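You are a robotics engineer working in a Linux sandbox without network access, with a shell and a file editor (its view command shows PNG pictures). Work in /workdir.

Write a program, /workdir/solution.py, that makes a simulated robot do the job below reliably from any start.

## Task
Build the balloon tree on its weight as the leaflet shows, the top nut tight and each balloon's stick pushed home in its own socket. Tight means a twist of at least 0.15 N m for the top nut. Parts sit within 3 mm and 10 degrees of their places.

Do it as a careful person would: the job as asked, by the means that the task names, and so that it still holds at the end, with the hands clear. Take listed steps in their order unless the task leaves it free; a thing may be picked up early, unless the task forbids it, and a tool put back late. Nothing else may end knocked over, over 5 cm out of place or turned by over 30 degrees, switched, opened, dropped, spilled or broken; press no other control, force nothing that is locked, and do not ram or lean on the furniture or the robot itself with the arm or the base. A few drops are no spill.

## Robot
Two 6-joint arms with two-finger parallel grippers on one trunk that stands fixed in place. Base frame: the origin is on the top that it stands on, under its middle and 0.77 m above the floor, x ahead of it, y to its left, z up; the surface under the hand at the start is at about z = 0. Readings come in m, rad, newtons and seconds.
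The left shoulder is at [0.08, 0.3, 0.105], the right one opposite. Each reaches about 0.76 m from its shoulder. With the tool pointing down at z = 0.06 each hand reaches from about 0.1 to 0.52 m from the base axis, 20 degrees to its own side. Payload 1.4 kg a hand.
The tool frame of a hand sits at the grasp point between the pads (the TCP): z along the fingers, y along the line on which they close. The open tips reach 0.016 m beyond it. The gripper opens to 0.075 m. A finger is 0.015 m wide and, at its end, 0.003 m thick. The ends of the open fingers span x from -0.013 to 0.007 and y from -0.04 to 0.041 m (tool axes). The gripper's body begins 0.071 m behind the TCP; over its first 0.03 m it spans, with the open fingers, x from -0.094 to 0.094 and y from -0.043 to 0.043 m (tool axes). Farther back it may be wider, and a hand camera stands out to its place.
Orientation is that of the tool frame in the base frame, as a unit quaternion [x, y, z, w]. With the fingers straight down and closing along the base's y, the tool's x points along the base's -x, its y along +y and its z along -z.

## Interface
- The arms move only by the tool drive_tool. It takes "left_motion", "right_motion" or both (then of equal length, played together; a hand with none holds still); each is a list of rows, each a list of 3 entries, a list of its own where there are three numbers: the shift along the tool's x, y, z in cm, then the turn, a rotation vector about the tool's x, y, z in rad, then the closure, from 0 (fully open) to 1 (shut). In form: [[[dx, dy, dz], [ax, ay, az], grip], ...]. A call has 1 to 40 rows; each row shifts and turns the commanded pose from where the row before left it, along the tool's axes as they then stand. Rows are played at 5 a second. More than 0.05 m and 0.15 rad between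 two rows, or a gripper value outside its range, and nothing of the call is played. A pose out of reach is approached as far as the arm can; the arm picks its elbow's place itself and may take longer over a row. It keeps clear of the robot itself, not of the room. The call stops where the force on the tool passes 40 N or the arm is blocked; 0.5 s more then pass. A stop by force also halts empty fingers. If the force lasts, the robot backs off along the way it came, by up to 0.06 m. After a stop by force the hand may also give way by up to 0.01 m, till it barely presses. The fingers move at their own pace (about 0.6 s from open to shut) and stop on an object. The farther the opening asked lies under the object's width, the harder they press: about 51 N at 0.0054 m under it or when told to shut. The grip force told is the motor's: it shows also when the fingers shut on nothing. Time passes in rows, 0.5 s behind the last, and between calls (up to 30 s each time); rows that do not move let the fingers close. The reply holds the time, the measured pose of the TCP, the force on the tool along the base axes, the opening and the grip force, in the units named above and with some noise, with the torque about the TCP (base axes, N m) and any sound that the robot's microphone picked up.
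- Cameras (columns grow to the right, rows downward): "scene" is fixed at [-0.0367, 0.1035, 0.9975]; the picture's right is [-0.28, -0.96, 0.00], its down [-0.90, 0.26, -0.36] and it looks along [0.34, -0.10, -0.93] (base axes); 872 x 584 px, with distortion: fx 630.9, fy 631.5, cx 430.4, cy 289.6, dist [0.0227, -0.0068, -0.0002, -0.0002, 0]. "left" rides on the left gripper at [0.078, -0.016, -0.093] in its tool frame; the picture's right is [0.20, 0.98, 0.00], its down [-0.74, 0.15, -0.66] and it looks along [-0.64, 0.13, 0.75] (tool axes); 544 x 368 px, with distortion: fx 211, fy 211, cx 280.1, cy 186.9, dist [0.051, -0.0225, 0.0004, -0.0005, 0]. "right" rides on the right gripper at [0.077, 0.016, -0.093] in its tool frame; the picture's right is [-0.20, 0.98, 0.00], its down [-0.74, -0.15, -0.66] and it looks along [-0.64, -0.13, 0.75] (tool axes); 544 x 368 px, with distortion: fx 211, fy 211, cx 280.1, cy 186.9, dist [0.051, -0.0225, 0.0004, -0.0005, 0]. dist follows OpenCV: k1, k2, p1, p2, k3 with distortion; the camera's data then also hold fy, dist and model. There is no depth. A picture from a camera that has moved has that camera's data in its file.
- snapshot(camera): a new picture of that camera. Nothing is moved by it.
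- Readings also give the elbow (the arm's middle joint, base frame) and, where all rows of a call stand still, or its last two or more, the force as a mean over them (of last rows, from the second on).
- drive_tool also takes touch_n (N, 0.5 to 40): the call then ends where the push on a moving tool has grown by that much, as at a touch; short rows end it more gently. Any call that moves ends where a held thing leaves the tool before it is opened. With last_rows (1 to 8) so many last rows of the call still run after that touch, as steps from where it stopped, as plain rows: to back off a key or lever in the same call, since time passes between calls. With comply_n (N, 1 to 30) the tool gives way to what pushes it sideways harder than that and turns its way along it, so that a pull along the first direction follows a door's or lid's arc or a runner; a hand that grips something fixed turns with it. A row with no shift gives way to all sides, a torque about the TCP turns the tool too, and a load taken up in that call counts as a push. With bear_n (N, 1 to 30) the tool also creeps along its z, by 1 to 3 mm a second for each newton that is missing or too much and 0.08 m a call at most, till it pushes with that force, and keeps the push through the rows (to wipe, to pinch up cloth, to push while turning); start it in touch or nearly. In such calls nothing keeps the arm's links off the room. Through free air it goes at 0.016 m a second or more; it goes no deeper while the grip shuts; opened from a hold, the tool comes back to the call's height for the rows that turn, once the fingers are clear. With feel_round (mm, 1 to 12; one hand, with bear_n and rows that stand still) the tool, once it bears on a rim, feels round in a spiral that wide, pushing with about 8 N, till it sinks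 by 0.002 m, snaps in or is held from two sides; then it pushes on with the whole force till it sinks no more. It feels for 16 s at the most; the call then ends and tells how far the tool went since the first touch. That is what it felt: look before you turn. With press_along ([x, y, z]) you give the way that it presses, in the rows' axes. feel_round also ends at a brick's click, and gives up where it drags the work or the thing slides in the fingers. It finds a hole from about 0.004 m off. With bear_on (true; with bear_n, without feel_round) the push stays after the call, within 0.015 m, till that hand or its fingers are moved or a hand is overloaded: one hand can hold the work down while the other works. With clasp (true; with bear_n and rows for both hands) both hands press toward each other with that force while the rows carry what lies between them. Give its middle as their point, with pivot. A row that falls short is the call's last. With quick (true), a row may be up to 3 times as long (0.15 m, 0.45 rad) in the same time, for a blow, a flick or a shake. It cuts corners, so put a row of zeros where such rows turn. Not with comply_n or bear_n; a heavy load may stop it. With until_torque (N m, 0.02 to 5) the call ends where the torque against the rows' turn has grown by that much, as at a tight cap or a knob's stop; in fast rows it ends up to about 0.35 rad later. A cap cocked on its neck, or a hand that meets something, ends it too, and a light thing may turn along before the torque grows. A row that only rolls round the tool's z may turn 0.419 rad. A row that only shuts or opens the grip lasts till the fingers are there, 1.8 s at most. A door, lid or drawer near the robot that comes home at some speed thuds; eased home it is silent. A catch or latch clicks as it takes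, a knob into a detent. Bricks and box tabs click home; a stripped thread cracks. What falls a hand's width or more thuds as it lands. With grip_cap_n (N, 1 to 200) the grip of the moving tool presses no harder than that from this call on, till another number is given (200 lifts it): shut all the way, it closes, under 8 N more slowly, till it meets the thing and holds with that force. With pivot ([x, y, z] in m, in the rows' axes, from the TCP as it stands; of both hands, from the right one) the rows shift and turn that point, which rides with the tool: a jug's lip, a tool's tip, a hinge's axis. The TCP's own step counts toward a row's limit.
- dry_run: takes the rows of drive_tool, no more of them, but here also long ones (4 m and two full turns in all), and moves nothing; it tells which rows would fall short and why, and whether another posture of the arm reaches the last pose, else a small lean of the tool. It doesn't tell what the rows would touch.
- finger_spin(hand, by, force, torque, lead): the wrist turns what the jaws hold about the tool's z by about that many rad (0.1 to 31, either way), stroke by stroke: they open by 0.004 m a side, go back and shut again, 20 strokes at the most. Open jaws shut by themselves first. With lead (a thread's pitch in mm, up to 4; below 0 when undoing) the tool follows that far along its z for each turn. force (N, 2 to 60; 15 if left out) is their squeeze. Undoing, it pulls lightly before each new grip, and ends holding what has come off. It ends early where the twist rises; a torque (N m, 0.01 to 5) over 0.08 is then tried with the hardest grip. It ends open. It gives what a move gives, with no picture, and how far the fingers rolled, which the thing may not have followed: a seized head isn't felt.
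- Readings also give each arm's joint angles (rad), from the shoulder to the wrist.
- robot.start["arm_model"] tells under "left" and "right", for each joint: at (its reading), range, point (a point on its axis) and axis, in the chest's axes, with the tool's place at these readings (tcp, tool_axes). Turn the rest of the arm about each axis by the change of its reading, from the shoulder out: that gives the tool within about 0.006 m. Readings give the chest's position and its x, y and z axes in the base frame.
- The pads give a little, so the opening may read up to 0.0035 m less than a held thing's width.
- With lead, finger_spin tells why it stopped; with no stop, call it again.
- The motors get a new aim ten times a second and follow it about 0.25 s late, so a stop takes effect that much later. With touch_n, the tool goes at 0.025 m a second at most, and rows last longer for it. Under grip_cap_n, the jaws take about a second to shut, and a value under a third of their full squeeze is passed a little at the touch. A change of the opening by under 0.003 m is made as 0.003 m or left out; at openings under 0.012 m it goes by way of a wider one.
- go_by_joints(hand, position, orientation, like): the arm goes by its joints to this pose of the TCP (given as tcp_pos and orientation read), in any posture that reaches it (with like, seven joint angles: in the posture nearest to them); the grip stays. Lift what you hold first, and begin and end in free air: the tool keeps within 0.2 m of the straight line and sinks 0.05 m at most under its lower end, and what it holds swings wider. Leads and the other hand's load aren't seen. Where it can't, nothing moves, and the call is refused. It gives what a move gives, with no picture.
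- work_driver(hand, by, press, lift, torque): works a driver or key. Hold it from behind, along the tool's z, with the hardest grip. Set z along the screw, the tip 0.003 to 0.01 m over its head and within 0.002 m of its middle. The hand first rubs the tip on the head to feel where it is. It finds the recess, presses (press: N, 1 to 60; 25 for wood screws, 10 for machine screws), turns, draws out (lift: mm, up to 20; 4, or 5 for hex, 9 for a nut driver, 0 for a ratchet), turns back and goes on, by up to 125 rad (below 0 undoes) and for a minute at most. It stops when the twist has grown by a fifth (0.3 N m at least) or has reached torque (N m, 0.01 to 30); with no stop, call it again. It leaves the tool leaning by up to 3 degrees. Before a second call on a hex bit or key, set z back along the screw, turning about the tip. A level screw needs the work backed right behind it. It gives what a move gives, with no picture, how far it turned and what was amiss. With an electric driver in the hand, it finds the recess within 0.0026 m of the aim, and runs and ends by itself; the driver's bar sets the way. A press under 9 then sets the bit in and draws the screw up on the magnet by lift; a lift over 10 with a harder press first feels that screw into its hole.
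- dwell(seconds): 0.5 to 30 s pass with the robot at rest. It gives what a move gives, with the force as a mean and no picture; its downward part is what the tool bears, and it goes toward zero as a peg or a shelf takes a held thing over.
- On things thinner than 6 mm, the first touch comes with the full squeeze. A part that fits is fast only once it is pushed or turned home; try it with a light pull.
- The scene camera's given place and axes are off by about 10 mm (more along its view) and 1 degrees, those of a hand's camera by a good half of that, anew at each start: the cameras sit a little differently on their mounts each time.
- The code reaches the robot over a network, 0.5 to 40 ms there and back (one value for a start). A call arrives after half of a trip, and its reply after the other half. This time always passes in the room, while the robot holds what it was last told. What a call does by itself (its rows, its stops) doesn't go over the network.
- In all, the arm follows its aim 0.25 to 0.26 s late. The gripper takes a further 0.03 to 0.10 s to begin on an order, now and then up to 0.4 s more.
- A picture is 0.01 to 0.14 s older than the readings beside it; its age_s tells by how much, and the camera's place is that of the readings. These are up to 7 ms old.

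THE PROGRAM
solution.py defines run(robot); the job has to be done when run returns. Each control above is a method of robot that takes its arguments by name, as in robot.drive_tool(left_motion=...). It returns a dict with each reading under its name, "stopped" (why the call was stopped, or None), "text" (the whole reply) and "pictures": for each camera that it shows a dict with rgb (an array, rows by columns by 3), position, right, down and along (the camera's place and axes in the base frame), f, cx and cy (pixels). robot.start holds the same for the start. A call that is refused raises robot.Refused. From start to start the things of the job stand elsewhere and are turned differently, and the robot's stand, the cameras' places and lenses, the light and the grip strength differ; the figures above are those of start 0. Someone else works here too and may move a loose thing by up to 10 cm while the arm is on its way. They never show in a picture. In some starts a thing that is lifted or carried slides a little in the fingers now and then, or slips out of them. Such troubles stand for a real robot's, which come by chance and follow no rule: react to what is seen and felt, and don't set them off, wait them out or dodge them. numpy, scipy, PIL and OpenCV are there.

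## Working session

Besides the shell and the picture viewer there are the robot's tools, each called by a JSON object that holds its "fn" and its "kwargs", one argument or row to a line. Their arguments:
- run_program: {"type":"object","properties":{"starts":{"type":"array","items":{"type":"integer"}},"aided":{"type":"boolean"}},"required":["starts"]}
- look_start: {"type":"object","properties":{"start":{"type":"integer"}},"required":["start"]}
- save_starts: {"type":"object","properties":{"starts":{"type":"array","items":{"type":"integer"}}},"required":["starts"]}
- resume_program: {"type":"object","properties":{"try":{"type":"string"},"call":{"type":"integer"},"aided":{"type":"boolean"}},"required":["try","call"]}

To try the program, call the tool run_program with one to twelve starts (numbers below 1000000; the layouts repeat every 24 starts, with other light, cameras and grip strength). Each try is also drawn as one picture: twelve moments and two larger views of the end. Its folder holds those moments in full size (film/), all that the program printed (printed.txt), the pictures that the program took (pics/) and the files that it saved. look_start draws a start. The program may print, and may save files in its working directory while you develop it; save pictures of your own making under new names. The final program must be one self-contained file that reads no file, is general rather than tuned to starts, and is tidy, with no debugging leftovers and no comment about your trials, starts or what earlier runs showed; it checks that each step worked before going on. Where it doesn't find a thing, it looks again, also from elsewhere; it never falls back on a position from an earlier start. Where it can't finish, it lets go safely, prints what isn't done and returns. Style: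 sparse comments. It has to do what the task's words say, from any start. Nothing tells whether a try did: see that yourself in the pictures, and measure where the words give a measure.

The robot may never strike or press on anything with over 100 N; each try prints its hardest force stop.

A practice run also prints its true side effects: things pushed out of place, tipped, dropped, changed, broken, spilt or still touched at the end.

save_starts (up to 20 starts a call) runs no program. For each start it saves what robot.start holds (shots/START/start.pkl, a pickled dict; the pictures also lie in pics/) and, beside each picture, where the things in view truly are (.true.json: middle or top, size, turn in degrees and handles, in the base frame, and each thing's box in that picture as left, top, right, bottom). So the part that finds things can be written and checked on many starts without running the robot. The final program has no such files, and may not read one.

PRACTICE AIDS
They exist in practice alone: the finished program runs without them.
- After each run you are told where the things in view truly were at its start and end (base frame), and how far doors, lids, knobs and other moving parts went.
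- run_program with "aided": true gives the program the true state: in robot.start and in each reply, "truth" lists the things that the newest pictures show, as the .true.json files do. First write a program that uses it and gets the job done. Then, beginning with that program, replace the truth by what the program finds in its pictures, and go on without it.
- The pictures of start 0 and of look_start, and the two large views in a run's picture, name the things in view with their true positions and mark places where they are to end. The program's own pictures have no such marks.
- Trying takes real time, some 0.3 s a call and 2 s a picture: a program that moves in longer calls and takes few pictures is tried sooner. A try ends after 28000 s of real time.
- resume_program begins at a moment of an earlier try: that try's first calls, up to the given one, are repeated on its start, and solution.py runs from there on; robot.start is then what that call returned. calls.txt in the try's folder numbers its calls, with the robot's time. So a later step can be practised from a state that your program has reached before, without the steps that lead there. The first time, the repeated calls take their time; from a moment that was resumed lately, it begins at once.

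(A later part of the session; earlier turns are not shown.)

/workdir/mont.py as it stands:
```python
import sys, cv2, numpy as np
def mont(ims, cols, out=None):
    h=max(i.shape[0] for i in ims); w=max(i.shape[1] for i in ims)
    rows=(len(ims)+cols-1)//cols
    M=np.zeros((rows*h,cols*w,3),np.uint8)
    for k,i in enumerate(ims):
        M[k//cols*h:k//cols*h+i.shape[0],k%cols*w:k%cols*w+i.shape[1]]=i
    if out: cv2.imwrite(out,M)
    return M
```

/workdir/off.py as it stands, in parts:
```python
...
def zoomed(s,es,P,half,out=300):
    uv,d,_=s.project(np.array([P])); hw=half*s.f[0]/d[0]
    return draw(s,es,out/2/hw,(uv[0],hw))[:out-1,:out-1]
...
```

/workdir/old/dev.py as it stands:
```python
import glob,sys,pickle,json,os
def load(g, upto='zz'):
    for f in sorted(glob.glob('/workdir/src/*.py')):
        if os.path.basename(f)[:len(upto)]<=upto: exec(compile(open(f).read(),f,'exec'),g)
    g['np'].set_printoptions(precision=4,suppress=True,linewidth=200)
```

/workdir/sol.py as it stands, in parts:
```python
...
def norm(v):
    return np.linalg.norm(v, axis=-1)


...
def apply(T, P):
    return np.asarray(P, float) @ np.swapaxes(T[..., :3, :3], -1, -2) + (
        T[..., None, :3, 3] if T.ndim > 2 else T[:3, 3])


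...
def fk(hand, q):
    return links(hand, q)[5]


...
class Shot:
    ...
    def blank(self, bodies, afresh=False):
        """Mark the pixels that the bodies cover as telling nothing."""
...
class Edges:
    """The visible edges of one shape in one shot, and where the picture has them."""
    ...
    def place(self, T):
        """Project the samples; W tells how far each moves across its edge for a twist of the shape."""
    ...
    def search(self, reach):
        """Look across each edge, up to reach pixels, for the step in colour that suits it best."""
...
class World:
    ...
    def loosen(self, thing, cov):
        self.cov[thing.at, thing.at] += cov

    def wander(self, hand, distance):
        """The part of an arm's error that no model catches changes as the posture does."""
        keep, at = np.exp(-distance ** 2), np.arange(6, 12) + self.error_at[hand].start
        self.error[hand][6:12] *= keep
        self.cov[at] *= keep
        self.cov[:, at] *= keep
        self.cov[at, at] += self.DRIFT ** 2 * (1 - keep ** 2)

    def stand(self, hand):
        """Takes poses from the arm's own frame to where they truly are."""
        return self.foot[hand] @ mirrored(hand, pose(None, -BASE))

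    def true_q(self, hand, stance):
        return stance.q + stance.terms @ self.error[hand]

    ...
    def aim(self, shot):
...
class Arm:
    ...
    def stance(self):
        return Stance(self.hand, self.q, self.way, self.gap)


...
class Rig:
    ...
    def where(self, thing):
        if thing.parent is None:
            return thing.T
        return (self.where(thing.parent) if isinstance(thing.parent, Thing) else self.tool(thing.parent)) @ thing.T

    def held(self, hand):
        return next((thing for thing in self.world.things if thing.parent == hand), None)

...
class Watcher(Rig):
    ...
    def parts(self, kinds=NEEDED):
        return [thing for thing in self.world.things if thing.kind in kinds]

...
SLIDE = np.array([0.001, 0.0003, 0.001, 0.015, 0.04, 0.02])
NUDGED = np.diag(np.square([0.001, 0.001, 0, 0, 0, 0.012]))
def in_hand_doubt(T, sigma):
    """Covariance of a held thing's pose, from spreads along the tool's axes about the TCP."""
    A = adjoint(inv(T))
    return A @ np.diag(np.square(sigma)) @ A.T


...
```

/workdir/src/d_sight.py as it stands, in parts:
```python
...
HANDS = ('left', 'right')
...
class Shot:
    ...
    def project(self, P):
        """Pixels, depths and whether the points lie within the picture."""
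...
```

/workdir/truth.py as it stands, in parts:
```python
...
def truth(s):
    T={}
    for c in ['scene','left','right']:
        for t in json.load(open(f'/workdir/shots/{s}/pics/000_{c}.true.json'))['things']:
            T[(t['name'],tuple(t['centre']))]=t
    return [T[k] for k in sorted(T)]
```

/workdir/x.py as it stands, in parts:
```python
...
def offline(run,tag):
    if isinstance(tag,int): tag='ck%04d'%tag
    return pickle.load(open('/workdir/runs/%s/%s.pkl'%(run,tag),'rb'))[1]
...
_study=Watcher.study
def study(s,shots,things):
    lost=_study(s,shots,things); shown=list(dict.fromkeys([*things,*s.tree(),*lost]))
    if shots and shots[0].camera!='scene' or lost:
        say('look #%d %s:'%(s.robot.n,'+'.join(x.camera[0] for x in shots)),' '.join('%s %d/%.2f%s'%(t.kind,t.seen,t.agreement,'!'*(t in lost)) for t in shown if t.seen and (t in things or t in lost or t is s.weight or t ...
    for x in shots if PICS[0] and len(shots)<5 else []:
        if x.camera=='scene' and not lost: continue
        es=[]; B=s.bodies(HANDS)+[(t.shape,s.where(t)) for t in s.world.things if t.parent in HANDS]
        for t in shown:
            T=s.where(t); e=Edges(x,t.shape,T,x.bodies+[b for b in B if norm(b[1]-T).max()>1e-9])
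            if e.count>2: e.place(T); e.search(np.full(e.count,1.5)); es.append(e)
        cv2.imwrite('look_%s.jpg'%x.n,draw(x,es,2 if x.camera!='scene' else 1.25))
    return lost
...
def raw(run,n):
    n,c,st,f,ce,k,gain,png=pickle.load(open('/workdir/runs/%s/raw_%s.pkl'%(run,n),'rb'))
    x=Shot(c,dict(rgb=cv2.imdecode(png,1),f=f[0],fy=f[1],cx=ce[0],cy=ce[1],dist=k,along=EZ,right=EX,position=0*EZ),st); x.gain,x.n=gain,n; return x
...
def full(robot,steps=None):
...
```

View /workdir/v/a.png

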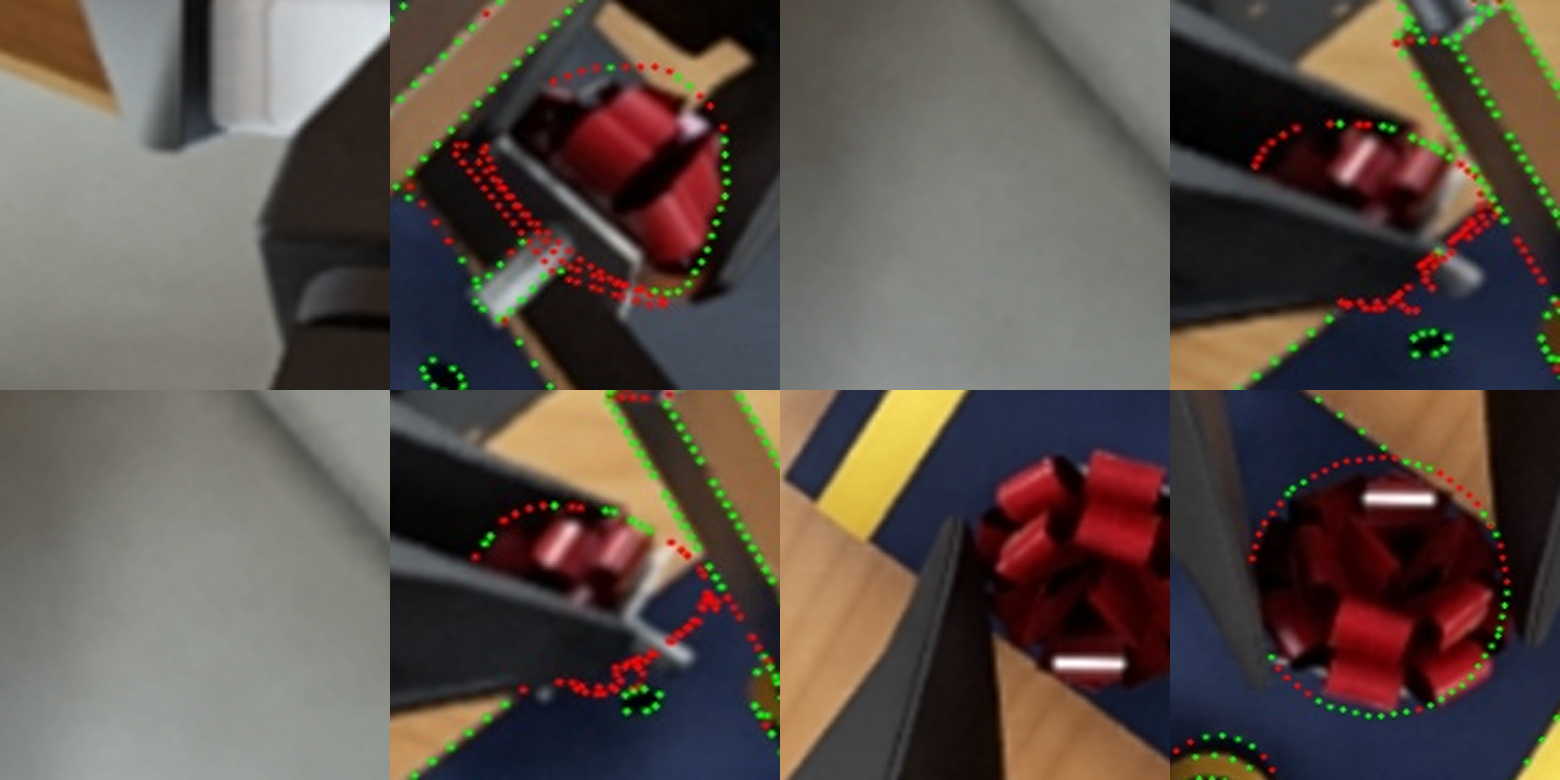

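```bash
cd /workdir; cat off.py | head -40; cat > t70.py <<'E'
import sys,cv2,numpy as np
from x import *
from mont import mont
# zoom on thing: run ck kind shots...
run,ck,kind=sys.argv[1:4]; ims=[]
job=offline(run,int(ck)); t=job.parts([kind])[0]
for k in sys.argv[4:]:
    a=cv2.imread('runs/%s/look_%s.jpg'%(run,k)); x=raw(run,k); job.world.aim(x)
    T=t.T if t.parent is None else job.world.stand(t.parent)@fk(t.parent,job.world.true_q(t.parent,x.stance[t.parent]))@t.T if t.parent in HANDS else job.where(t)
    p=apply(T,t.shape.middle); u=x.project(p[None]); u=(u[0] if isinstance(u,tuple) else u).reshape(-1)[:2]
    r=int(x.f[0]*0.04/norm(p-x.C[:3,3]))*2
    b=cv2.resize(x.rgb[...,::-1],(a.shape[1],a.shape[0]),interpolation=cv2.INTER_CUBIC); a=a[::-1,::-1]
    cx,cy=(u*2).astype(int)
    for i in (b,a): ims.append(cv2.resize(cv2.getRectSubPix(np.ascontiguousarray(i),(2*r,2*r),(int(cx),int(cy)))[::-1,::-1],(260,260),interpolation=cv2.INTER_CUBIC))
mont(ims,6,'v/a.png')
E
sed -n 1,60p src/d_sight.py; python t70.py 039_start17 172 bow 100r 102r 176r 178r
```

```text
import dev,pickle,json,sys,glob,os; from sol import *
from mont import mont
from truth import truth
KIND={'balloon weight':'weight','balloon block':'block','hub board':'board','spacer sleeve':'sleeve','four-socket hub':'hub4','two-socket hub':'hub2','top nut':'nut','pegged bow':'bow','pink heart balloon':'pink','purple heart balloon':'purple','teal round balloon':'teal','gold star balloon':'star'}
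def load(run,fine=True):
    D=pickle.load(open('/workdir/runs/%s/data.pkl'%run,'rb')); shots=[]
    reps=[D['start']]+[l['rep'] for l in D['log']]
    for k,(c,p,st) in enumerate(D['shots']):
        if fine and run<'011':
            for h in HANDS:
                rep=min(reps,key=lambda r:sum(norm(np.delete(r[x+'_joint angles'],2)-D['shots'][k][2][x].q) for x in HANDS if x==h))
                st={**st,h:Stance(h,read_joints(h,rep),st[h].way,st[h].gap)}
        s=Shot(c,p,st); s.n=k; shots.append(s)
    return D['start'],shots
def draw(shot,es,zoom=1,box=None,flip=True):
    im=shot.rgb[...,::-1].copy(); o=np.zeros(2)
    if box is not None:
        c,hw=box; o=np.array(c)-hw; im=cv2.warpAffine(im,np.array([[zoom,0,-o[0]*zoom],[0,zoom,-o[1]*zoom]],float),(int(2*hw*zoom),)*2,flags=cv2.INTER_CUBIC)
    elif zoom!=1: im=cv2.warpAffine(im,np.array([[zoom,0,0],[0,zoom,0]],float),tuple((shot.size*zoom).astype(int)),flags=cv2.INTER_CUBIC)
    for e in es:
        ok=e.strength*np.exp(-.25*(e.r/e.sigma)**2)
        for u,g in zip(e.uv,ok):
            cv2.circle(im,tuple(((u-o)*zoom*16).astype(int)),12,(0,255,0) if g>.4 else (0,0,255),-1,cv2.LINE_AA,4)
    if flip and shot.camera!='scene': im=im[::-1,::-1].copy()
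    cv2.putText(im,str(getattr(shot,'n','')),(2,12),0,.45,(0,255,255))
    return im
def zoomed(s,es,P,half,out=300):
    uv,d,_=s.project(np.array([P])); hw=half*s.f[0]/d[0]
    return draw(s,es,out/2/hw,(uv[0],hw))[:out-1,:out-1]
def edges_of(s,shape,T,others=()):
    e=Edges(s,shape,T,s.bodies+list(others))
    if e.count<3: return []
    e.place(T); e.search(np.full(e.count,1.5)); return [e]
def gauge(w,s):
    tr=[t for t in truth(s) if t['name'] in KIND]; A=np.array([t.T[:2,3] for t in w.things[:3]]); B=np.array([[t for t in tr if KIND[t['name']]==x.kind][0]['centre'][:2] for x in w.things[:3]])
    a,b=A-A.mean(0),B-B.mean(0); th=np.arctan2(np.sum(a[:,0]*b[:,1]-a[:,1]*b[:,0]),np.sum(a*b)); G=pose(None,np.r_[B.mean(0),0])@pose(rz(th))@pose(None,-np.r_[A.mean(0),0])
    return G,tr,'gauge %.1f° res %.1f wyaw %.0f |'%(np.degrees(th),1e3*norm(apply(G,np.c_[A,[0]*3])[:,:2]-B).max(),wrap(np.degrees(heading(w.things[2].T[:3,0])+th)-[t for t in tr if 'weight' in t['name']][0]['yaw'],360))
def report(w,found,s):
    G,tr,out=gauge(w,s)
    for kind,worth,T,cov in found:


# ---------------------------------------------------------------- pictures

HANDS = ('left', 'right')


def camera_pose(picture):
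    return pose(frame(picture['along'], picture['right']), picture['position'])


class Shot:
    """One picture; C is the camera's pose and bodies are the (shape, pose) pairs of the robot."""

    def __init__(self, camera, picture, stance):
        self.camera, self.stance = camera, stance
        self.rgb = np.ascontiguousarray(picture['rgb'][..., :3], np.uint8)
        self.gain, self.codes = np.float32([1, 1, 1]) / 255, None
        self.f = np.array([picture['f'], picture.get('fy', picture['f'])])
        self.centre = np.array([picture['cx'], picture['cy']])
        self.k = np.array(picture.get('dist', np.zeros(5)), float)
        self.size = np.array(self.rgb.shape[1::-1])
        self.C, self.bodies = camera_pose(picture), []
        self.slack = np.zeros(12)

    def project(self, P):
        """Pixels, depths and whether the points lie within the picture."""
        Q = (P - self.C[:3, 3]) @ self.C[:3, :3]
        depth = np.maximum(Q[..., 2], 1e-4)
        x, y = Q[..., 0] / depth, Q[..., 1] / depth
        r2 = x * x + y * y
        r = np.minimum(r2, 2.8)
        k1, k2, p1, p2, k3 = self.k
        scale = 1 + r * (k1 + r * (k2 + r * k3))
        uv = np.stack([x * scale + 2 * p1 * x * y + p2 * (r + 2 * x * x),
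                       y * scale + 2 * p2 * x * y + p1 * (r + 2 * y * y)], -1) * self.f + self.centre
        return uv, depth, (depth > 0.015) & (r2 < 2.8) & ((uv > 2) & (uv < self.size - 3)).all(-1)

    def colours(self, uv):
        flat = np.clip(uv, -9, 9999).reshape(-1, 2).astype(np.float32)
        rows = np.zeros((len(flat) // 1024 + 1, 1024, 2), np.float32)
        rows.reshape(-1, 2)[:len(flat)] = flat
        out = cv2.remap(self.rgb, rows, None, cv2.INTER_LINEAR, borderMode=cv2.BORDER_REPLICATE)
        return out.reshape(-1, 3)[:len(flat)].reshape(uv.shape[:-1] + (3,)) * self.gain

    def blank(self, bodies, afresh=False):
        """Mark the pixels that the bodies cover as telling nothing."""
        if afresh or self.codes is None:
            self.codes = colour_code(self.rgb * self.gain)
            bodies = self.bodies + bodies
        for shape, T in bodies:
            for *_, corners in shape.solids:
                uv, depth, _ = self.project(apply(T, corners))
                if depth.min() > 0.01:
                    hull = cv2.convexHull(np.clip(uv, -5000, 5000).round().astype(np.int32))
                    cv2.fillConvexPoly(self.codes, hull, -1)
                    cv2.polylines(self.codes, [hull], True, -1, 3)

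    def look_up(self, P):
        """Colour codes at the points; -1 where they can't be seen."""
```

View /workdir/v/a.png

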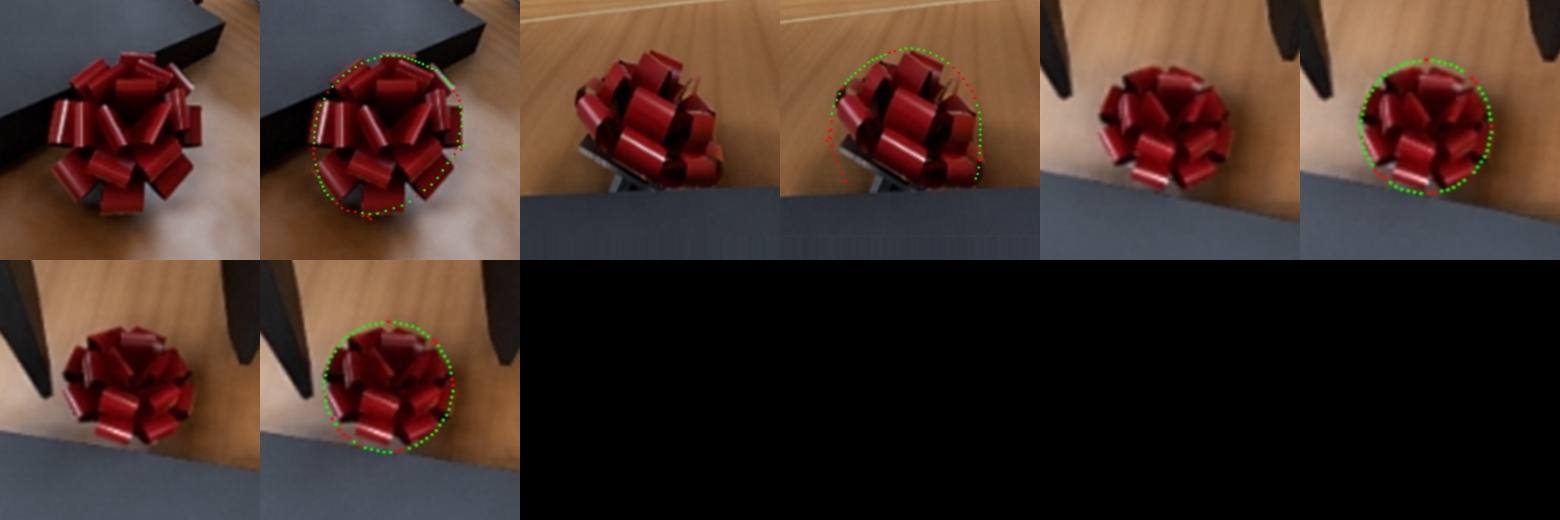

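```bash
cd /workdir; sed -n 60,165p src/d_sight.py; sed -n 1,200p src/f_find.py
```

```text
        """Colour codes at the points; -1 where they can't be seen."""
        uv, _, inside = self.project(P)
        u, v = np.moveaxis((uv * inside[..., None] + 0.5).astype(np.int32), -1, 0)
        return np.where(inside, self.codes[v, u], -1)

    def hidden(self, P, bodies):
        out = np.zeros(len(P), bool)
        for shape, T in bodies:
            R, p = T[:3, :3], T[:3, 3]
            i = np.flatnonzero(~out)
            out[i] = shape.hides((self.C[:3, 3] - p) @ R, (P[i] - p) @ R)
        return out

    def in_front(self, shape, T, bodies):
        """Those bodies that might hide part of the shape."""
        if not bodies:
            return []
        eye = self.C[:3, 3]
        to = apply(T, shape.middle) - eye
        others = np.array([apply(B, s.middle) for s, B in bodies]) - eye
        radii = np.array([s.radius for s, _ in bodies])
        spread = np.arcsin(np.minimum(radii / norm(others), 1)) + np.arcsin(min(shape.radius / norm(to), 1))
        near = ((angle(others, to) < spread) | (norm(others) < radii)) & (norm(others) - radii < norm(to) + shape.radius)
        return [b for b, k in zip(bodies, near) if k]


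class Edges:
    """The visible edges of one shape in one shot, and where the picture has them."""

    def __init__(self, shot, shape, T, bodies, spacing=2.5):
        self.shot, self.shape = shot, shape
        eye = (shot.C[:3, 3] - T[:3, 3]) @ T[:3, :3]
        i, outward, rim = shape.contour(eye)
        P = apply(T, shape.P[i])
        uv, depth, inside = shot.project(P)
        along = shot.project(P + shape.T[i] @ T[:3, :3].T * 1e-4)[0] - uv
        pixels = norm(along) * 1e4 * shape.length[i]
        keep = inside & (np.diff(np.r_[0, np.cumsum(np.minimum(pixels / spacing, 1)) // 1]) > 0)
        keep[keep] = ~shape.hides(eye, shape.P[i[keep]])
        keep[keep] = ~shot.hidden(P[keep], shot.in_front(shape, T, bodies))
        self.i, self.rim = i[keep], rim[keep]
        aside = shot.project(P[keep] + outward[keep] @ T[:3, :3].T * 1e-4)[0] - uv[keep]
        self.side = np.sign(along[keep, 0] * aside[:, 1] - along[keep, 1] * aside[:, 0] + 1e-12)
        self.count = len(self.i)

    def place(self, T):
        """Project the samples; W tells how far each moves across its edge for a twist of the shape."""
        shot, shape = self.shot, self.shape
        P = apply(T, shape.P[self.i])
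        moved, depth, _ = shot.project(P + 1e-5 * np.vstack([np.zeros(3), np.eye(3)])[:, None])
        self.uv, self.scale = moved[0], shot.f[0] / depth[0]
        J = (moved[1:] - moved[0]) * 1e5
        along = unit(np.einsum('nk,knc->nc', shape.T[self.i] @ T[:3, :3].T, J))
        self.normal = np.c_[-along[:, 1], along[:, 0]] * self.side[:, None]
        g = np.einsum('knc,nc->nk', J, self.normal)
        self.W = np.hstack([g, np.cross(P, g)])
        arms = P - np.average(P, 0, shape.slop[self.i] ** 2)
        self.bent = np.cross(arms, g) / np.sqrt(np.average(norm(arms) ** 2, 0, shape.slop[self.i] ** 2) + 1e-6)

    def search(self, reach):
        """Look across each edge, up to reach pixels, for the step in colour that suits it best."""
        shape, n = self.shape, self.count
        reach = np.clip(reach + 2 * shape.slop[self.i] * self.scale, 2, 40)
        step = np.maximum(reach / 16, 0.5)
        half = int(np.ceil((reach / step).max())) + 6
        t = np.arange(-half, half + 1) * step[:, None]
        line = self.uv[:, None] + t[..., None] * self.normal[:, None]
        beside = self.normal[:, None, ::-1] * [0.9, -0.9]
        rgb = self.shot.colours(np.stack([line - beside, line, line + beside])).mean(0)
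        paint = PAINT_TABLE[shape.paint[self.i, None], colour_code(rgb)]
        slope = np.sqrt(np.sum((rgb[:, 2:] - rgb[:, :-2]) ** 2, -1))
        slope = (slope[:, :-2] + 2 * slope[:, 1:-1] + slope[:, 2:]) / 4
        a, b, c = slope[:, 3:-5], slope[:, 4:-4], slope[:, 5:-3]
        sums = np.cumsum(np.c_[np.zeros(n), paint], 1)
        mean = (sums[:, 4:] - sums[:, :-4]) / 4
        inner, outer = mean[:, :-9], mean[:, 9:]
        suits = np.where(self.rim[:, None], (0.15 + inner) * (1.1 - 0.7 * outer), 0.1 + 0.4 * (inner + outer))
        t = t[:, 6:-6]
        score = ((b >= a) & (b > c)) * b * b / (b * b + 0.05 ** 2) * suits * np.exp(-2 * (t / reach[:, None]) ** 2)
        score[np.abs(t) > reach[:, None]] = 0
        k = (np.arange(n), score.argmax(1))
        a, b, c = a[k], b[k], c[k]
        self.r = t[k] + step * np.clip((a - c) / np.minimum(2 * (a - 2 * b + c), -1e-9), -0.5, 0.5)
        self.strength = b * b / (b * b + 0.05 ** 2) * np.minimum(suits[k] / 0.5, 1) * (score[k] > 0)
        self.trust = self.strength * score[k] / (score.sum(1) + 1e-9)
        self.sigma = np.sqrt(0.45 ** 2 + (shape.slop[self.i] * self.scale) ** 2 + (0.1 * reach) ** 2)

    def equations(self, wobble=8e-5):
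        """Normal equations for a twist of the shape, allowing for bloom and for model error."""
        w = self.trust / self.sigma ** 2 / (1 + (self.r / (1.5 * self.sigma)) ** 2) ** 1.5
        w *= min(1, (60 / max(self.trust.sum(), 1)) ** 0.5) * 0.6
        slop = np.maximum(0.8 * self.shape.slop[self.i, None], wobble)
        J = np.c_[self.W, self.rim * (0.3 + 0.3 * self.shape.slop[self.i] * self.scale), self.W[:, :3] * slop, self.bent * slop]
        H, b = J.T @ (J * w[:, None]), J.T @ (w * self.r)
        K = H[:6, 6:] @ np.linalg.inv(H[6:, 6:] + np.eye(7))
        return H[:6, :6] - K @ H[6:, :6], b[:6] - K @ b[6:]

    def agreement(self):
        """The share of the edges that the picture bears out."""
        return np.sum(self.strength * np.exp(-0.25 * (self.r / self.sigma) ** 2)) / max(self.count, 1)


def adjoint(T):
    """Maps a twist in the axes of T to a twist about the base's origin."""
    R, p = T[:3, :3], T[:3, 3]
    return np.block([[R, np.cross(p, R.T).T], [np.zeros((3, 3)), R]])


# ---------------------------------------------------------------- finding things

RNG = np.random.default_rng(0)
BODY_PAINT = {'purple': 'purple', 'teal': 'teal', 'pink': 'pink', 'star': 'gold', 'bow': 'red', 'nut': 'rose',
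              'hub4': 'white', 'hub2': 'white', 'sleeve': 'gold'}
NEEDED = {'purple': 2, 'teal': 2, 'pink': 2, 'star': 1, 'bow': 1, 'nut': 1, 'hub4': 1, 'hub2': 1, 'sleeve': 2}
RESTING = {'sleeve': (0, 90), 'nut': (0, 90), 'bow': (0, 39, 129, 180), 'hub2': (0, 90, 180), 'hub4': (0, 180)}
SUNK = {'bow': 0, **dict.fromkeys(BALLOONS, 0.018)}
LOOSE, SEATED = np.repeat([0.006, 0.24], 3), np.array([0.006, 0.006, 0.001, 0.03, 0.03, 0.24])
EVIDENCE = np.concatenate([PAINT_TABLE + 0.4 * np.clip(1 - PAINT_TABLE - GROUND, 0, 1), [1 - GROUND]])


def heart_of(kind):
    return np.array([0, 0, BELLY.get(kind, {'bow': 0.011, 'hub4': 0.011, 'hub2': 0.011}.get(kind, 0))])


def floor_height(P, supports):
    height = np.zeros(P.shape[:-1])
    for shape, T in supports:
        top = shape.solids[0][3].max(0)
        inside = (np.abs((P - T[:3, 3]) @ T[:3, :2]) < top[:2] - 0.002).all(-1)
        height = np.maximum(height, inside * top[2])
    return height


def colour_score(shape, Ts, shots, supports=None):
    """How well the colours in the shots agree with the shape standing at each of the poses."""
    P = apply(Ts, shape.probes[:, :3])
    N = shape.probes[:, 3:6] @ np.swapaxes(Ts[:, :3, :3], 1, 2)
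    paint = shape.probes[:, 6].astype(int)
    total, count = 0, 0
    for shot in shots:
        codes = shot.look_up(P)
        facing = np.sum(N * (shot.C[:3, 3] - Ts[:, None, :3, 3]), -1) >= 0
        seen = (codes >= 0) * np.where(facing, 1, 0.5)
        total = total + EVIDENCE[np.where(facing, paint, -1), codes] * seen
        count = count + seen
    score = ((total + 0.3) / (count + 1)).mean(1)
    if supports is not None:
        above = (P[..., 2] - floor_height(P, supports)).min(1)
        score -= np.minimum(10 * np.maximum(-above, 0), 0.3) + np.minimum(4 * np.maximum(above - 0.008, 0), 0.15)
    return score


def differ(kind, A, B, shift=0.008, turn=0.35):
    """Whether two poses of a thing are really different, given its symmetry."""
    D, fold = inv(A) @ B, SHAPES[kind].fold
    if kind == 'sleeve' and D[2, 2] < 0:
        D = D @ pose(rx(PI))
    spin = abs(wrap(heading(swing(D[:3, 2], EZ) @ D[:3, 0]), 2 * PI / fold)) if fold else 0
    return norm(apply(D, heart_of(kind)) - heart_of(kind)) > shift or max(angle(D[:3, 2], EZ), spin) > turn


def best_distinct(kind, Ts, score, n, **apart):
    chosen = []
    for i in np.argsort(-score)[:25 * n]:
        if len(chosen) < n and all(differ(kind, Ts[j], Ts[i], **apart) for j in chosen):
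            chosen.append(i)
    return Ts[chosen], score[chosen]


def climb(kind, seeds, shots, steps, supports=None, chains=8, rounds=9):
    """Improve the best of the seed poses by random steps (shifts and turns along the base's axes)."""
    shape, heart = SHAPES[kind], heart_of(kind)
    Ts, score = best_distinct(kind, seeds, colour_score(shape, seeds, shots, supports), chains, turn=0.5)
    for k in range(rounds):
        x = RNG.normal(size=(len(Ts) * 24, 6)) * steps * 0.8 ** k * (RNG.random((len(Ts) * 24, 6)) < 0.6)
        old = np.repeat(Ts, 24, 0)
        R = Rotation.from_rotvec(x[:, 3:]).as_matrix() @ old[:, :3, :3]
        trial = pose(R, old[:, :3, 3] + (old[:, :3, :3] - R) @ heart + x[:, :3])
        tried = colour_score(shape, trial, shots, supports).reshape(-1, 24)
        better = tried.max(1) > score
        Ts[better] = trial[np.arange(len(Ts)) * 24 + tried.argmax(1)][better]
        score = np.maximum(score, tried.max(1))
    return best_distinct(kind, Ts, score, chains)


def find_standing(kind, shots, xs, ys, yaws):
    """The pose of something that stands flat on the table."""
    grid = brick(xs, ys, yaws)
    seeds = pose(rz(grid[:, 2]), grid * [1, 1, 0])
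    Ts, score = climb(kind, seeds, shots, [0.015, 0.015, 0, 0, 0, 0.15], chains=3, rounds=10)
    return Ts[0], score[0]


def doubt(kind, T, sigma):
    """Covariance of a pose in its own axes, from spreads along the base's axes about the thing's heart."""
    A = adjoint(pose(T[:3, :3].T, heart_of(kind)))
    return A @ np.diag(np.square(sigma)) @ A.T


def settle(kind, T, shots, others, sigma):
    """Fit one pose to the edges; gives the pose and how well the edges agree."""
    shape, prior = SHAPES[kind], doubt(kind, T, sigma)
    x, rounds = np.zeros(6), 7
    for turn in range(rounds):
        if turn % 3 == 0:
            edges = [e for e in (Edges(shot, shape, T, shot.bodies + others) for shot in shots) if e.count > 5]
        H, b, A = np.zeros((6, 6)), np.zeros(6), adjoint(T)
        for e in edges:
            e.place(T)
            e.search(1.8 + 0.0045 * e.scale * max(0, 1 - turn / 5) ** 2)
            H6, b6 = e.equations(4e-4)
            H, b = H + A.T @ H6 @ A, b + A.T @ b6
        dx = np.linalg.solve(np.eye(6) + prior @ H, prior) @ (b + H @ x) - x
        x, T = x + dx, T @ twist(dx)
    return T, agreement(edges)


def agreement(edges):
    return sum(e.agreement() * e.count for e in edges) / (sum(e.count for e in edges) + 20)


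def clearest(shots, point, n):
    """The shots that show a place best, from different sides."""
    near = point + 0.012 * np.vstack([np.zeros(3), np.eye(3), -np.eye(3)])
    worth = {s: np.mean(s.look_up(near) >= 0) * s.f[0] / max(norm(s.C[:3, 3] - point), 0.1) for s in shots}
    chosen = []
    while len(chosen) < n and worth and max(worth.values()) > 0:
        chosen.append(max(worth, key=worth.get))
        del worth[chosen[-1]]
        for s in worth:
            worth[s] *= min(1, 0.6 + angle(s.C[:3, 3] - point, chosen[-1].C[:3, 3] - point))
    return chosen


def attitudes(kind):
    yaws = np.arange(24) * PI / 12
    if kind in BALLOONS:
        lying = [rx(pitch) @ rz(roll) for pitch in (1.2, 1.55, 1.85) for roll in (-0.7, -0.3, 0, 0.3, 0.7)]
        return np.concatenate([rz(yaws[:12])] + [rz(yaws) @ R for R in lying])
    spins = np.arange(3) * 2 * PI / 3 / SHAPES[kind].fold if SHAPES[kind].fold else [0]
    return np.concatenate([rz(yaws) @ rx(tilt) @ rz(spin) for tilt in np.linspace(0, PI, 7) for spin in spins])


def at_rest(kind, point, supports):
    """The poses in which a part stays on the top under the point, or stands in a hole of it."""
    turns, floor, found = rz(np.arange(24) * PI / 12), floor_height(point, supports), []
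    for tilt in RESTING.get(kind, ()):
        R = np.concatenate([turns @ rx(np.radians(tilt)) @ rz(spin) for spin in ((0, PI / 4) if kind == 'bow' else (0,))])
        p = point - R @ heart_of(kind)
        p[:, 2] = floor - (R @ SHAPES[kind].corners.T)[:, 2].min(1)
        found += list(pose(R, p))
    if kind in SUNK and floor > 0:
        found += list(pose(turns[:12], [point[0], point[1], floor - SUNK[kind]]))
    return np.array(found)


def fit_at(kind, point, shots, others, supports, extra=()):
    """Poses that a thing of this kind might have near the point, best first: (worth, pose, spreads)."""
    views = clearest(shots, point, 6)
    if not views:
        return []
    R = attitudes(kind)
    seeds = np.concatenate([pose(R, point - R @ heart_of(kind)), np.reshape(extra, (-1, 4, 4))])
    step = 0.008 if kind in BALLOONS else 0.005
    tries = [(climb(kind, seeds, views, [step] * 3 + [0.25] * 3, supports), LOOSE, 0)]
    resting = at_rest(kind, point, supports)
    if len(resting):
        tries.append((climb(kind, resting, views, [step, step, 0, 0, 0, 0.25]), SEATED, 0.13))
    found = []
    for (Ts, score), sigma, bonus in tries:
        for T in Ts[score > max(score[0] - 0.1, 0.45)][:4]:
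            T, agree = settle(kind, T, views[:5], others, sigma)
            colour = colour_score(SHAPES[kind], T[None], views, None if bonus else supports)[0]
            if agree > 0.17:
                found.append((agree + colour + bonus, T, sigma))
    return sorted(found, key=lambda f: -f[0])


class Ballot:
    """Where in a region the shots agree on a colour."""

    def __init__(self, shots, low, high, cell=0.007):
        axes = [np.arange(a, b, cell) for a, b in zip(low, high)] + [np.array([0.012, 0.028, 0.045, 0.1])]
        self.P, self.shots, self.cell = np.stack(np.meshgrid(*axes, indexing='ij'), -1), shots, cell
        self.pixels = []
        for shot in shots:
            uv, _, inside = shot.project(self.P.reshape(-1, 3))
            self.pixels.append((np.flatnonzero(inside), (uv[inside] + 0.5).astype(np.int32) @ [1, shot.size[0]]))

    def peaks(self, kind, n):
        total, count = np.zeros((2, self.P.size // 3))
        for shot, (i, pixel) in zip(self.shots, self.pixels):
            codes = shot.codes.ravel()[pixel]
            total[i] += PAINT[BODY_PAINT[kind]][codes] * (codes >= 0)
            count[i] += codes >= 0
        blur = (0.012 if kind in BALLOONS else 0.005) / self.cell
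        votes = ndimage.gaussian_filter((total / (count + 1)).reshape(self.P.shape[:3]), (blur, blur, 0))
        wide = int(9 * blur) + 7
        votes -= np.maximum(ndimage.grey_opening(votes, (wide, 1, 1)), ndimage.grey_opening(votes, (1, wide, 1)))
        if kind not in BALLOONS:
            votes[..., -1] = 0
        out = []
        while len(out) < n and votes.max() > 0.15:
            out.append(self.P[np.unravel_index(votes.argmax(), votes.shape)])
            votes[norm((self.P - out[-1])[..., :2]) < (0.05 if kind in BALLOONS else 0.022)] = 0
        return out
```

```bash
cd /workdir; cat truth.py; python - <<'E'
import json,glob
from truth import truth
for s in range(24):
    for t in truth(s):
        if 'bow' in t['name']: print(s,{k:v for k,v in t.items() if k not in('name','box')})
E
for d in runs/03[89]_start*; do echo $d $(grep -A3 "put .* <bow>" $d/log.txt | grep -o "l+l+r: bow [0-9/.]*\|r+r+l: bow [0-9/.]*" | head -4 | sed 's/.*bow//') $(grep "gather.*{'bow'" $d/log.txt | grep -o "bow\[.*/t[0-9]*") $(grep -A12 "put .* <bow>" $d/log.txt | grep -o "feel_in [A-Za-z]*"|head -3); done
```

```text
import json,pickle
def truth(s):
    T={}
    for c in ['scene','left','right']:
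        for t in json.load(open(f'/workdir/shots/{s}/pics/000_{c}.true.json'))['things']:
            T[(t['name'],tuple(t['centre']))]=t
    return [T[k] for k in sorted(T)]
0 {'centre': [0.281, -0.364, 0.018], 'size': [0.04, 0.038, 0.039], 'yaw': -58.0, 'tilt': 129, 'foot_top_z': [-0.015, 0.052]}
1 {'centre': [0.244, -0.319, 0.02], 'size': [0.04, 0.038, 0.039], 'yaw': 79.0, 'tilt': 180, 'foot_top_z': [0.0, 0.039]}
2 {'centre': [0.229, -0.318, 0.016], 'size': [0.04, 0.038, 0.039], 'yaw': 63.0, 'tilt': 39, 'foot_top_z': [-0.014, 0.047]}
3 {'centre': [0.23, -0.263, 0.025], 'size': [0.04, 0.038, 0.039], 'yaw': -90.0, 'tilt': 0, 'foot_top_z': [0.005, 0.044]}
4 {'centre': [0.235, -0.217, 0.025], 'size': [0.04, 0.038, 0.039], 'yaw': -87.0, 'tilt': 0, 'foot_top_z': [0.005, 0.044]}
5 {'centre': [0.245, -0.195, 0.025], 'size': [0.04, 0.038, 0.039], 'yaw': -89.0, 'tilt': 0, 'foot_top_z': [0.005, 0.044]}
6 {'centre': [0.22, -0.327, 0.02], 'size': [0.04, 0.038, 0.039], 'yaw': -142.0, 'tilt': 0, 'foot_top_z': [0.0, 0.039]}
7 {'centre': [0.22, -0.261, 0.025], 'size': [0.04, 0.038, 0.039], 'yaw': -98.0, 'tilt': 0, 'foot_top_z': [0.005, 0.044]}
8 {'centre': [0.229, -0.328, 0.02], 'size': [0.04, 0.038, 0.039], 'yaw': -70.0, 'tilt': 0, 'foot_top_z': [0.0, 0.039]}
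9 {'centre': [0.23, -0.313, 0.025], 'size': [0.04, 0.038, 0.039], 'yaw': -90.0, 'tilt': 0, 'foot_top_z': [0.005, 0.044]}
10 {'centre': [0.29, -0.327, 0.02], 'size': [0.04, 0.038, 0.039], 'yaw': -113.0, 'tilt': 0, 'foot_top_z': [0.0, 0.039]}
11 {'centre': [0.261, -0.378, 0.02], 'size': [0.04, 0.038, 0.039], 'yaw': 120.0, 'tilt': 0, 'foot_top_z': [0.0, 0.039]}
12 {'centre': [0.233, -0.28, 0.025], 'size': [0.04, 0.038, 0.039], 'yaw': -93.0, 'tilt': 0, 'foot_top_z': [0.005, 0.044]}
13 {'centre': [0.23, -0.263, 0.025], 'size': [0.04, 0.038, 0.039], 'yaw': -90.0, 'tilt': 0, 'foot_top_z': [0.005, 0.044]}
14 {'centre': [0.255, -0.328, 0.02], 'size': [0.04, 0.038, 0.039], 'yaw': 36.0, 'tilt': 0, 'foot_top_z': [0.0, 0.039]}
15 {'centre': [0.24, -0.28, 0.025], 'size': [0.04, 0.038, 0.039], 'yaw': -93.0, 'tilt': 0, 'foot_top_z': [0.005, 0.044]}
16 {'centre': [0.229, -0.301, 0.025], 'size': [0.04, 0.038, 0.039], 'yaw': -88.0, 'tilt': 0, 'foot_top_z': [0.005, 0.044]}
17 {'centre': [0.333, -0.323, 0.017], 'size': [0.04, 0.038, 0.039], 'yaw': -6.0, 'tilt': 37, 'foot_top_z': [-0.015, 0.049]}
18 {'centre': [0.23, -0.263, 0.025], 'size': [0.04, 0.038, 0.039], 'yaw': -90.0, 'tilt': 0, 'foot_top_z': [0.005, 0.044]}
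19 {'centre': [0.224, -0.373, 0.02], 'size': [0.04, 0.038, 0.039], 'yaw': 64.0, 'tilt': 0, 'foot_top_z': [0.0, 0.039]}
20 {'centre': [0.242, -0.321, 0.02], 'size': [0.04, 0.038, 0.039], 'yaw': -134.0, 'tilt': 0, 'foot_top_z': [0.0, 0.039]}
21 {'centre': [0.23, -0.213, 0.025], 'size': [0.04, 0.038, 0.039], 'yaw': -90.0, 'tilt': 0, 'foot_top_z': [0.005, 0.044]}
22 {'centre': [0.357, -0.317, 0.016], 'size': [0.04, 0.038, 0.039], 'yaw': 117.0, 'tilt': 39, 'foot_top_z': [-0.014, 0.047]}
23 {'centre': [0.316, -0.401, 0.018], 'size': [0.04, 0.038, 0.039], 'yaw': -53.0, 'tilt': 129, 'foot_top_z': [-0.013, 0.05]}
runs/038_start0 218/0.41 bow[ 282 -362 23]/t128 feel_in True
runs/038_start1 197/0.41 bow[ 244 -317 26]/t178 feel_in True
runs/038_start2 235/0.37 bow[ 232 -317 12]/t39 bow[ 138 -384 12]/t39 feel_in True
runs/038_start3 176/0.30 200/0.45 bow[ 228 -265 18]/t0 feel_in True
runs/038_start4 181/0.37 bow[ 231 -218 18]/t0 feel_in True
runs/038_start5 118/0.31 129/0.30 bow[ 247 -196 17]/t0 feel_in True
runs/038_start7 178/0.40 bow[ 223 -263 18]/t0 feel_in True
runs/038_start8 187/0.38 bow[ 228 -327 12]/t0 feel_in True
runs/038_start9 204/0.43 bow[ 227 -311 18]/t0 feel_in True
runs/039_start10 bow[ 296 -332 12]/t0
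runs/039_start11 214/0.38 bow[ 263 -380 12]/t0 feel_in True
runs/039_start12 211/0.40 bow[ 230 -281 18]/t0 feel_in True
runs/039_start13 196/0.43 bow[ 225 -263 18]/t0 feel_in True
runs/039_start14 bow[ 256 -327 13]/t0
runs/039_start15 245/0.38 bow[ 235 -280 18]/t0 feel_in True
runs/039_start16 109/0.39 bow[ 230 -301 18]/t0 feel_in True
runs/039_start17 223/0.29 229/0.30 226/0.26 232/0.28 bow[ 348 -323 11]/t38 feel_in False feel_in False feel_in False
runs/039_start18 176/0.26 171/0.29 bow[ 226 -264 18]/t0 feel_in True
runs/039_start19 210/0.39 192/0.41 bow[ 221 -373 12]/t0 feel_in False feel_in False feel_in True
```

```bash
cd /workdir; cat > t71.py <<'E'
import sys,re,glob
from x import *
from mont import mont
# the first measure of a held kind in each run: job and shots
def first_measure(run,name):
    L=open('runs/%s/log.txt'%run).read()
    m=re.search(r'put (\w+) <%s> #(\d+)[^\n]*\n(?:.*\n)*?\s*look #(\d+) (\S+):'%name,L)
    if not m: return None
    h,a,b=m.group(1),int(m.group(2)),int(m.group(3))
    ck=max(int(f[-8:-4]) for f in glob.glob('runs/%s/ck0*.pkl'%run) if int(f[-8:-4])<=a)
    job=offline(run,ck)
    ks=sorted([f.split('raw_')[1][:-4] for f in glob.glob('runs/%s/raw_*.pkl'%run) if a<int(f.split('raw_')[1][:-5])<=b],key=lambda k:int(k[:-1]))
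    shots=[raw(run,k) for k in ks]
    for hh in HANDS:
        st=shots[-1].stance[hh]; job.arms[hh].q,job.arms[hh].way,job.arms[hh].gap=st.q,st.way,st.gap; job.world.wander(hh,1.0)
    for s in shots: job.world.aim(s); s.blank([],afresh=True)
    return job,h,shots
def crops(job,t,shots,half=.035,out=195):
    ims=[]
    for s in shots:
        T=job.where(t); e=Edges(s,t.shape,T,s.bodies+[(job.weight.shape,job.weight.T)]); es=[]
        if e.count>2: e.place(T); e.search(np.full(e.count,1.5)); es=[e]
        from off import zoomed
        ims.append(zoomed(s,es,apply(T,t.shape.middle),half,out+1))
    return ims
if __name__=='__main__':
    PICS[0]=False; ims=[]
    for run in sys.argv[1:]:
        job,h,shots=first_measure(run,'bow'); t=job.held(h)
        job.world.loosen(job.weight,NUDGED); job.world.loosen(t,in_hand_doubt(t.T,3*SLIDE)); job.study(shots,[t]); job.study(shots,[t])
        ims+=crops(job,t,shots[:2],out=260)
    mont(ims,6,'v/a.png')
E
export OMP_NUM_THREADS=1 OPENBLAS_NUM_THREADS=1; python t71.py 038_start0 038_start1 038_start2 038_start3 038_start5 039_start11 039_start17 039_start18 039_start19 2>&1 | cut -c1-100
```

```text
Traceback (most recent call last):
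  File "/workdir/t71.py", line 30, in <module>
    job.world.loosen(job.weight,NUDGED); job.world.loosen(t,in_hand_doubt(t.T,3*SLIDE)); job.study(s
                                                                                         ~~~~~~~~~^^
  File "/workdir/x.py", line 113, in study
    say('look #%d %s:'%(s.robot.n,'+'.join(x.camera[0] for x in shots)),' '.join('%s %d/%.2f%s'%(t.k
                        ^^^^^^^^^
AttributeError: 'NoneType' object has no attribute 'n'
```

View /workdir/v/a.png

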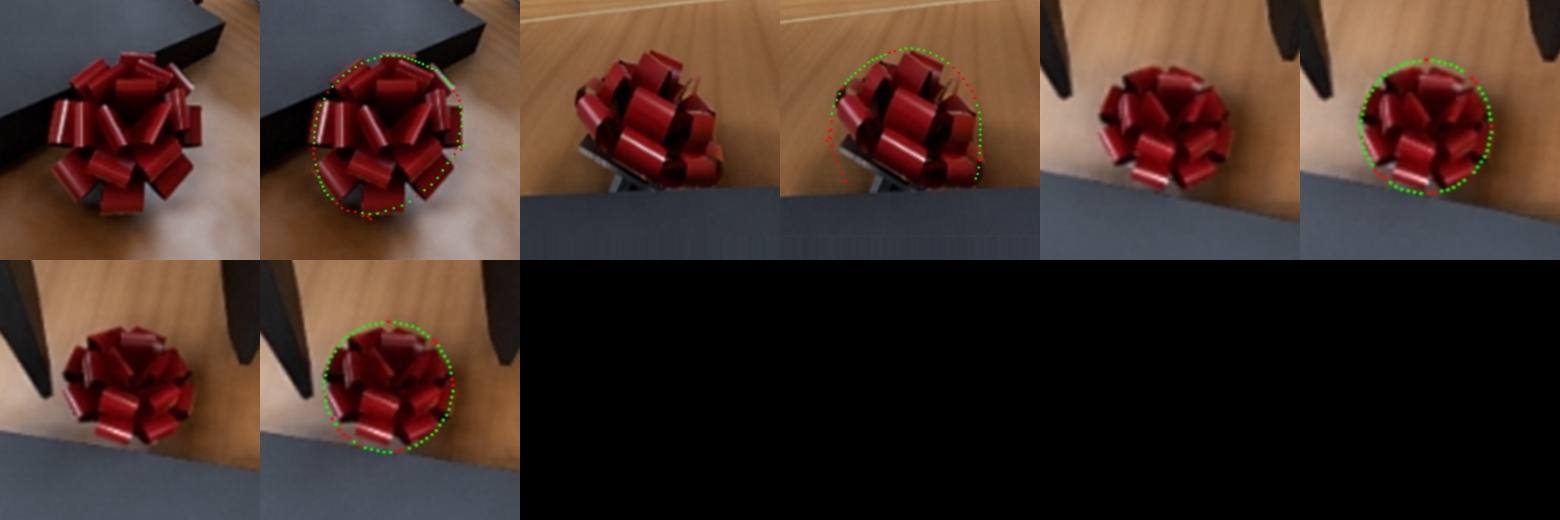

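```bash
cd /workdir; sed -i "s/^def study(s,shots,things):/def study(s,shots,things):\n    if s.robot is None: return _study(s,shots,things)/" x.py; export OMP_NUM_THREADS=1 OPENBLAS_NUM_THREADS=1; python t71.py 038_start0 038_start1 038_start2 038_start3 038_start5 039_start11 039_start17 039_start18 039_start19 2>&1 | cut -c1-100; sed -n 1,140p src/b1_shape.py | grep -n "def \|class "
```

```text
8:def circle(radius, z, n=24):
13:def drum(r0, z0, r1, z1, n=24):
17:def brick(x, y, z):
21:def square(half, z):
25:def spread_out(points, n):
33:class Shape:
36:    def __init__(self, step):
39:    def edge(self, a, b, n1, n2, sharp, paint, slop):
46:    def probe(self, points, normal, paint):
51:    def solid(self, points, paint=None, slop=1e-4, creases=True, at=np.eye(4), probes=12):
69:    def outline(self, points, normal, paint, closed=True, slop=1e-4, at=np.eye(4)):
77:    def done(self, fold=1):
92:    def contour(self, eye):
103:    def hides(self, eye, P, grow=-2e-4):
109:        def passing(middle, radius):
126:    def depth(self, P):
129:    def distance(self, P):
```

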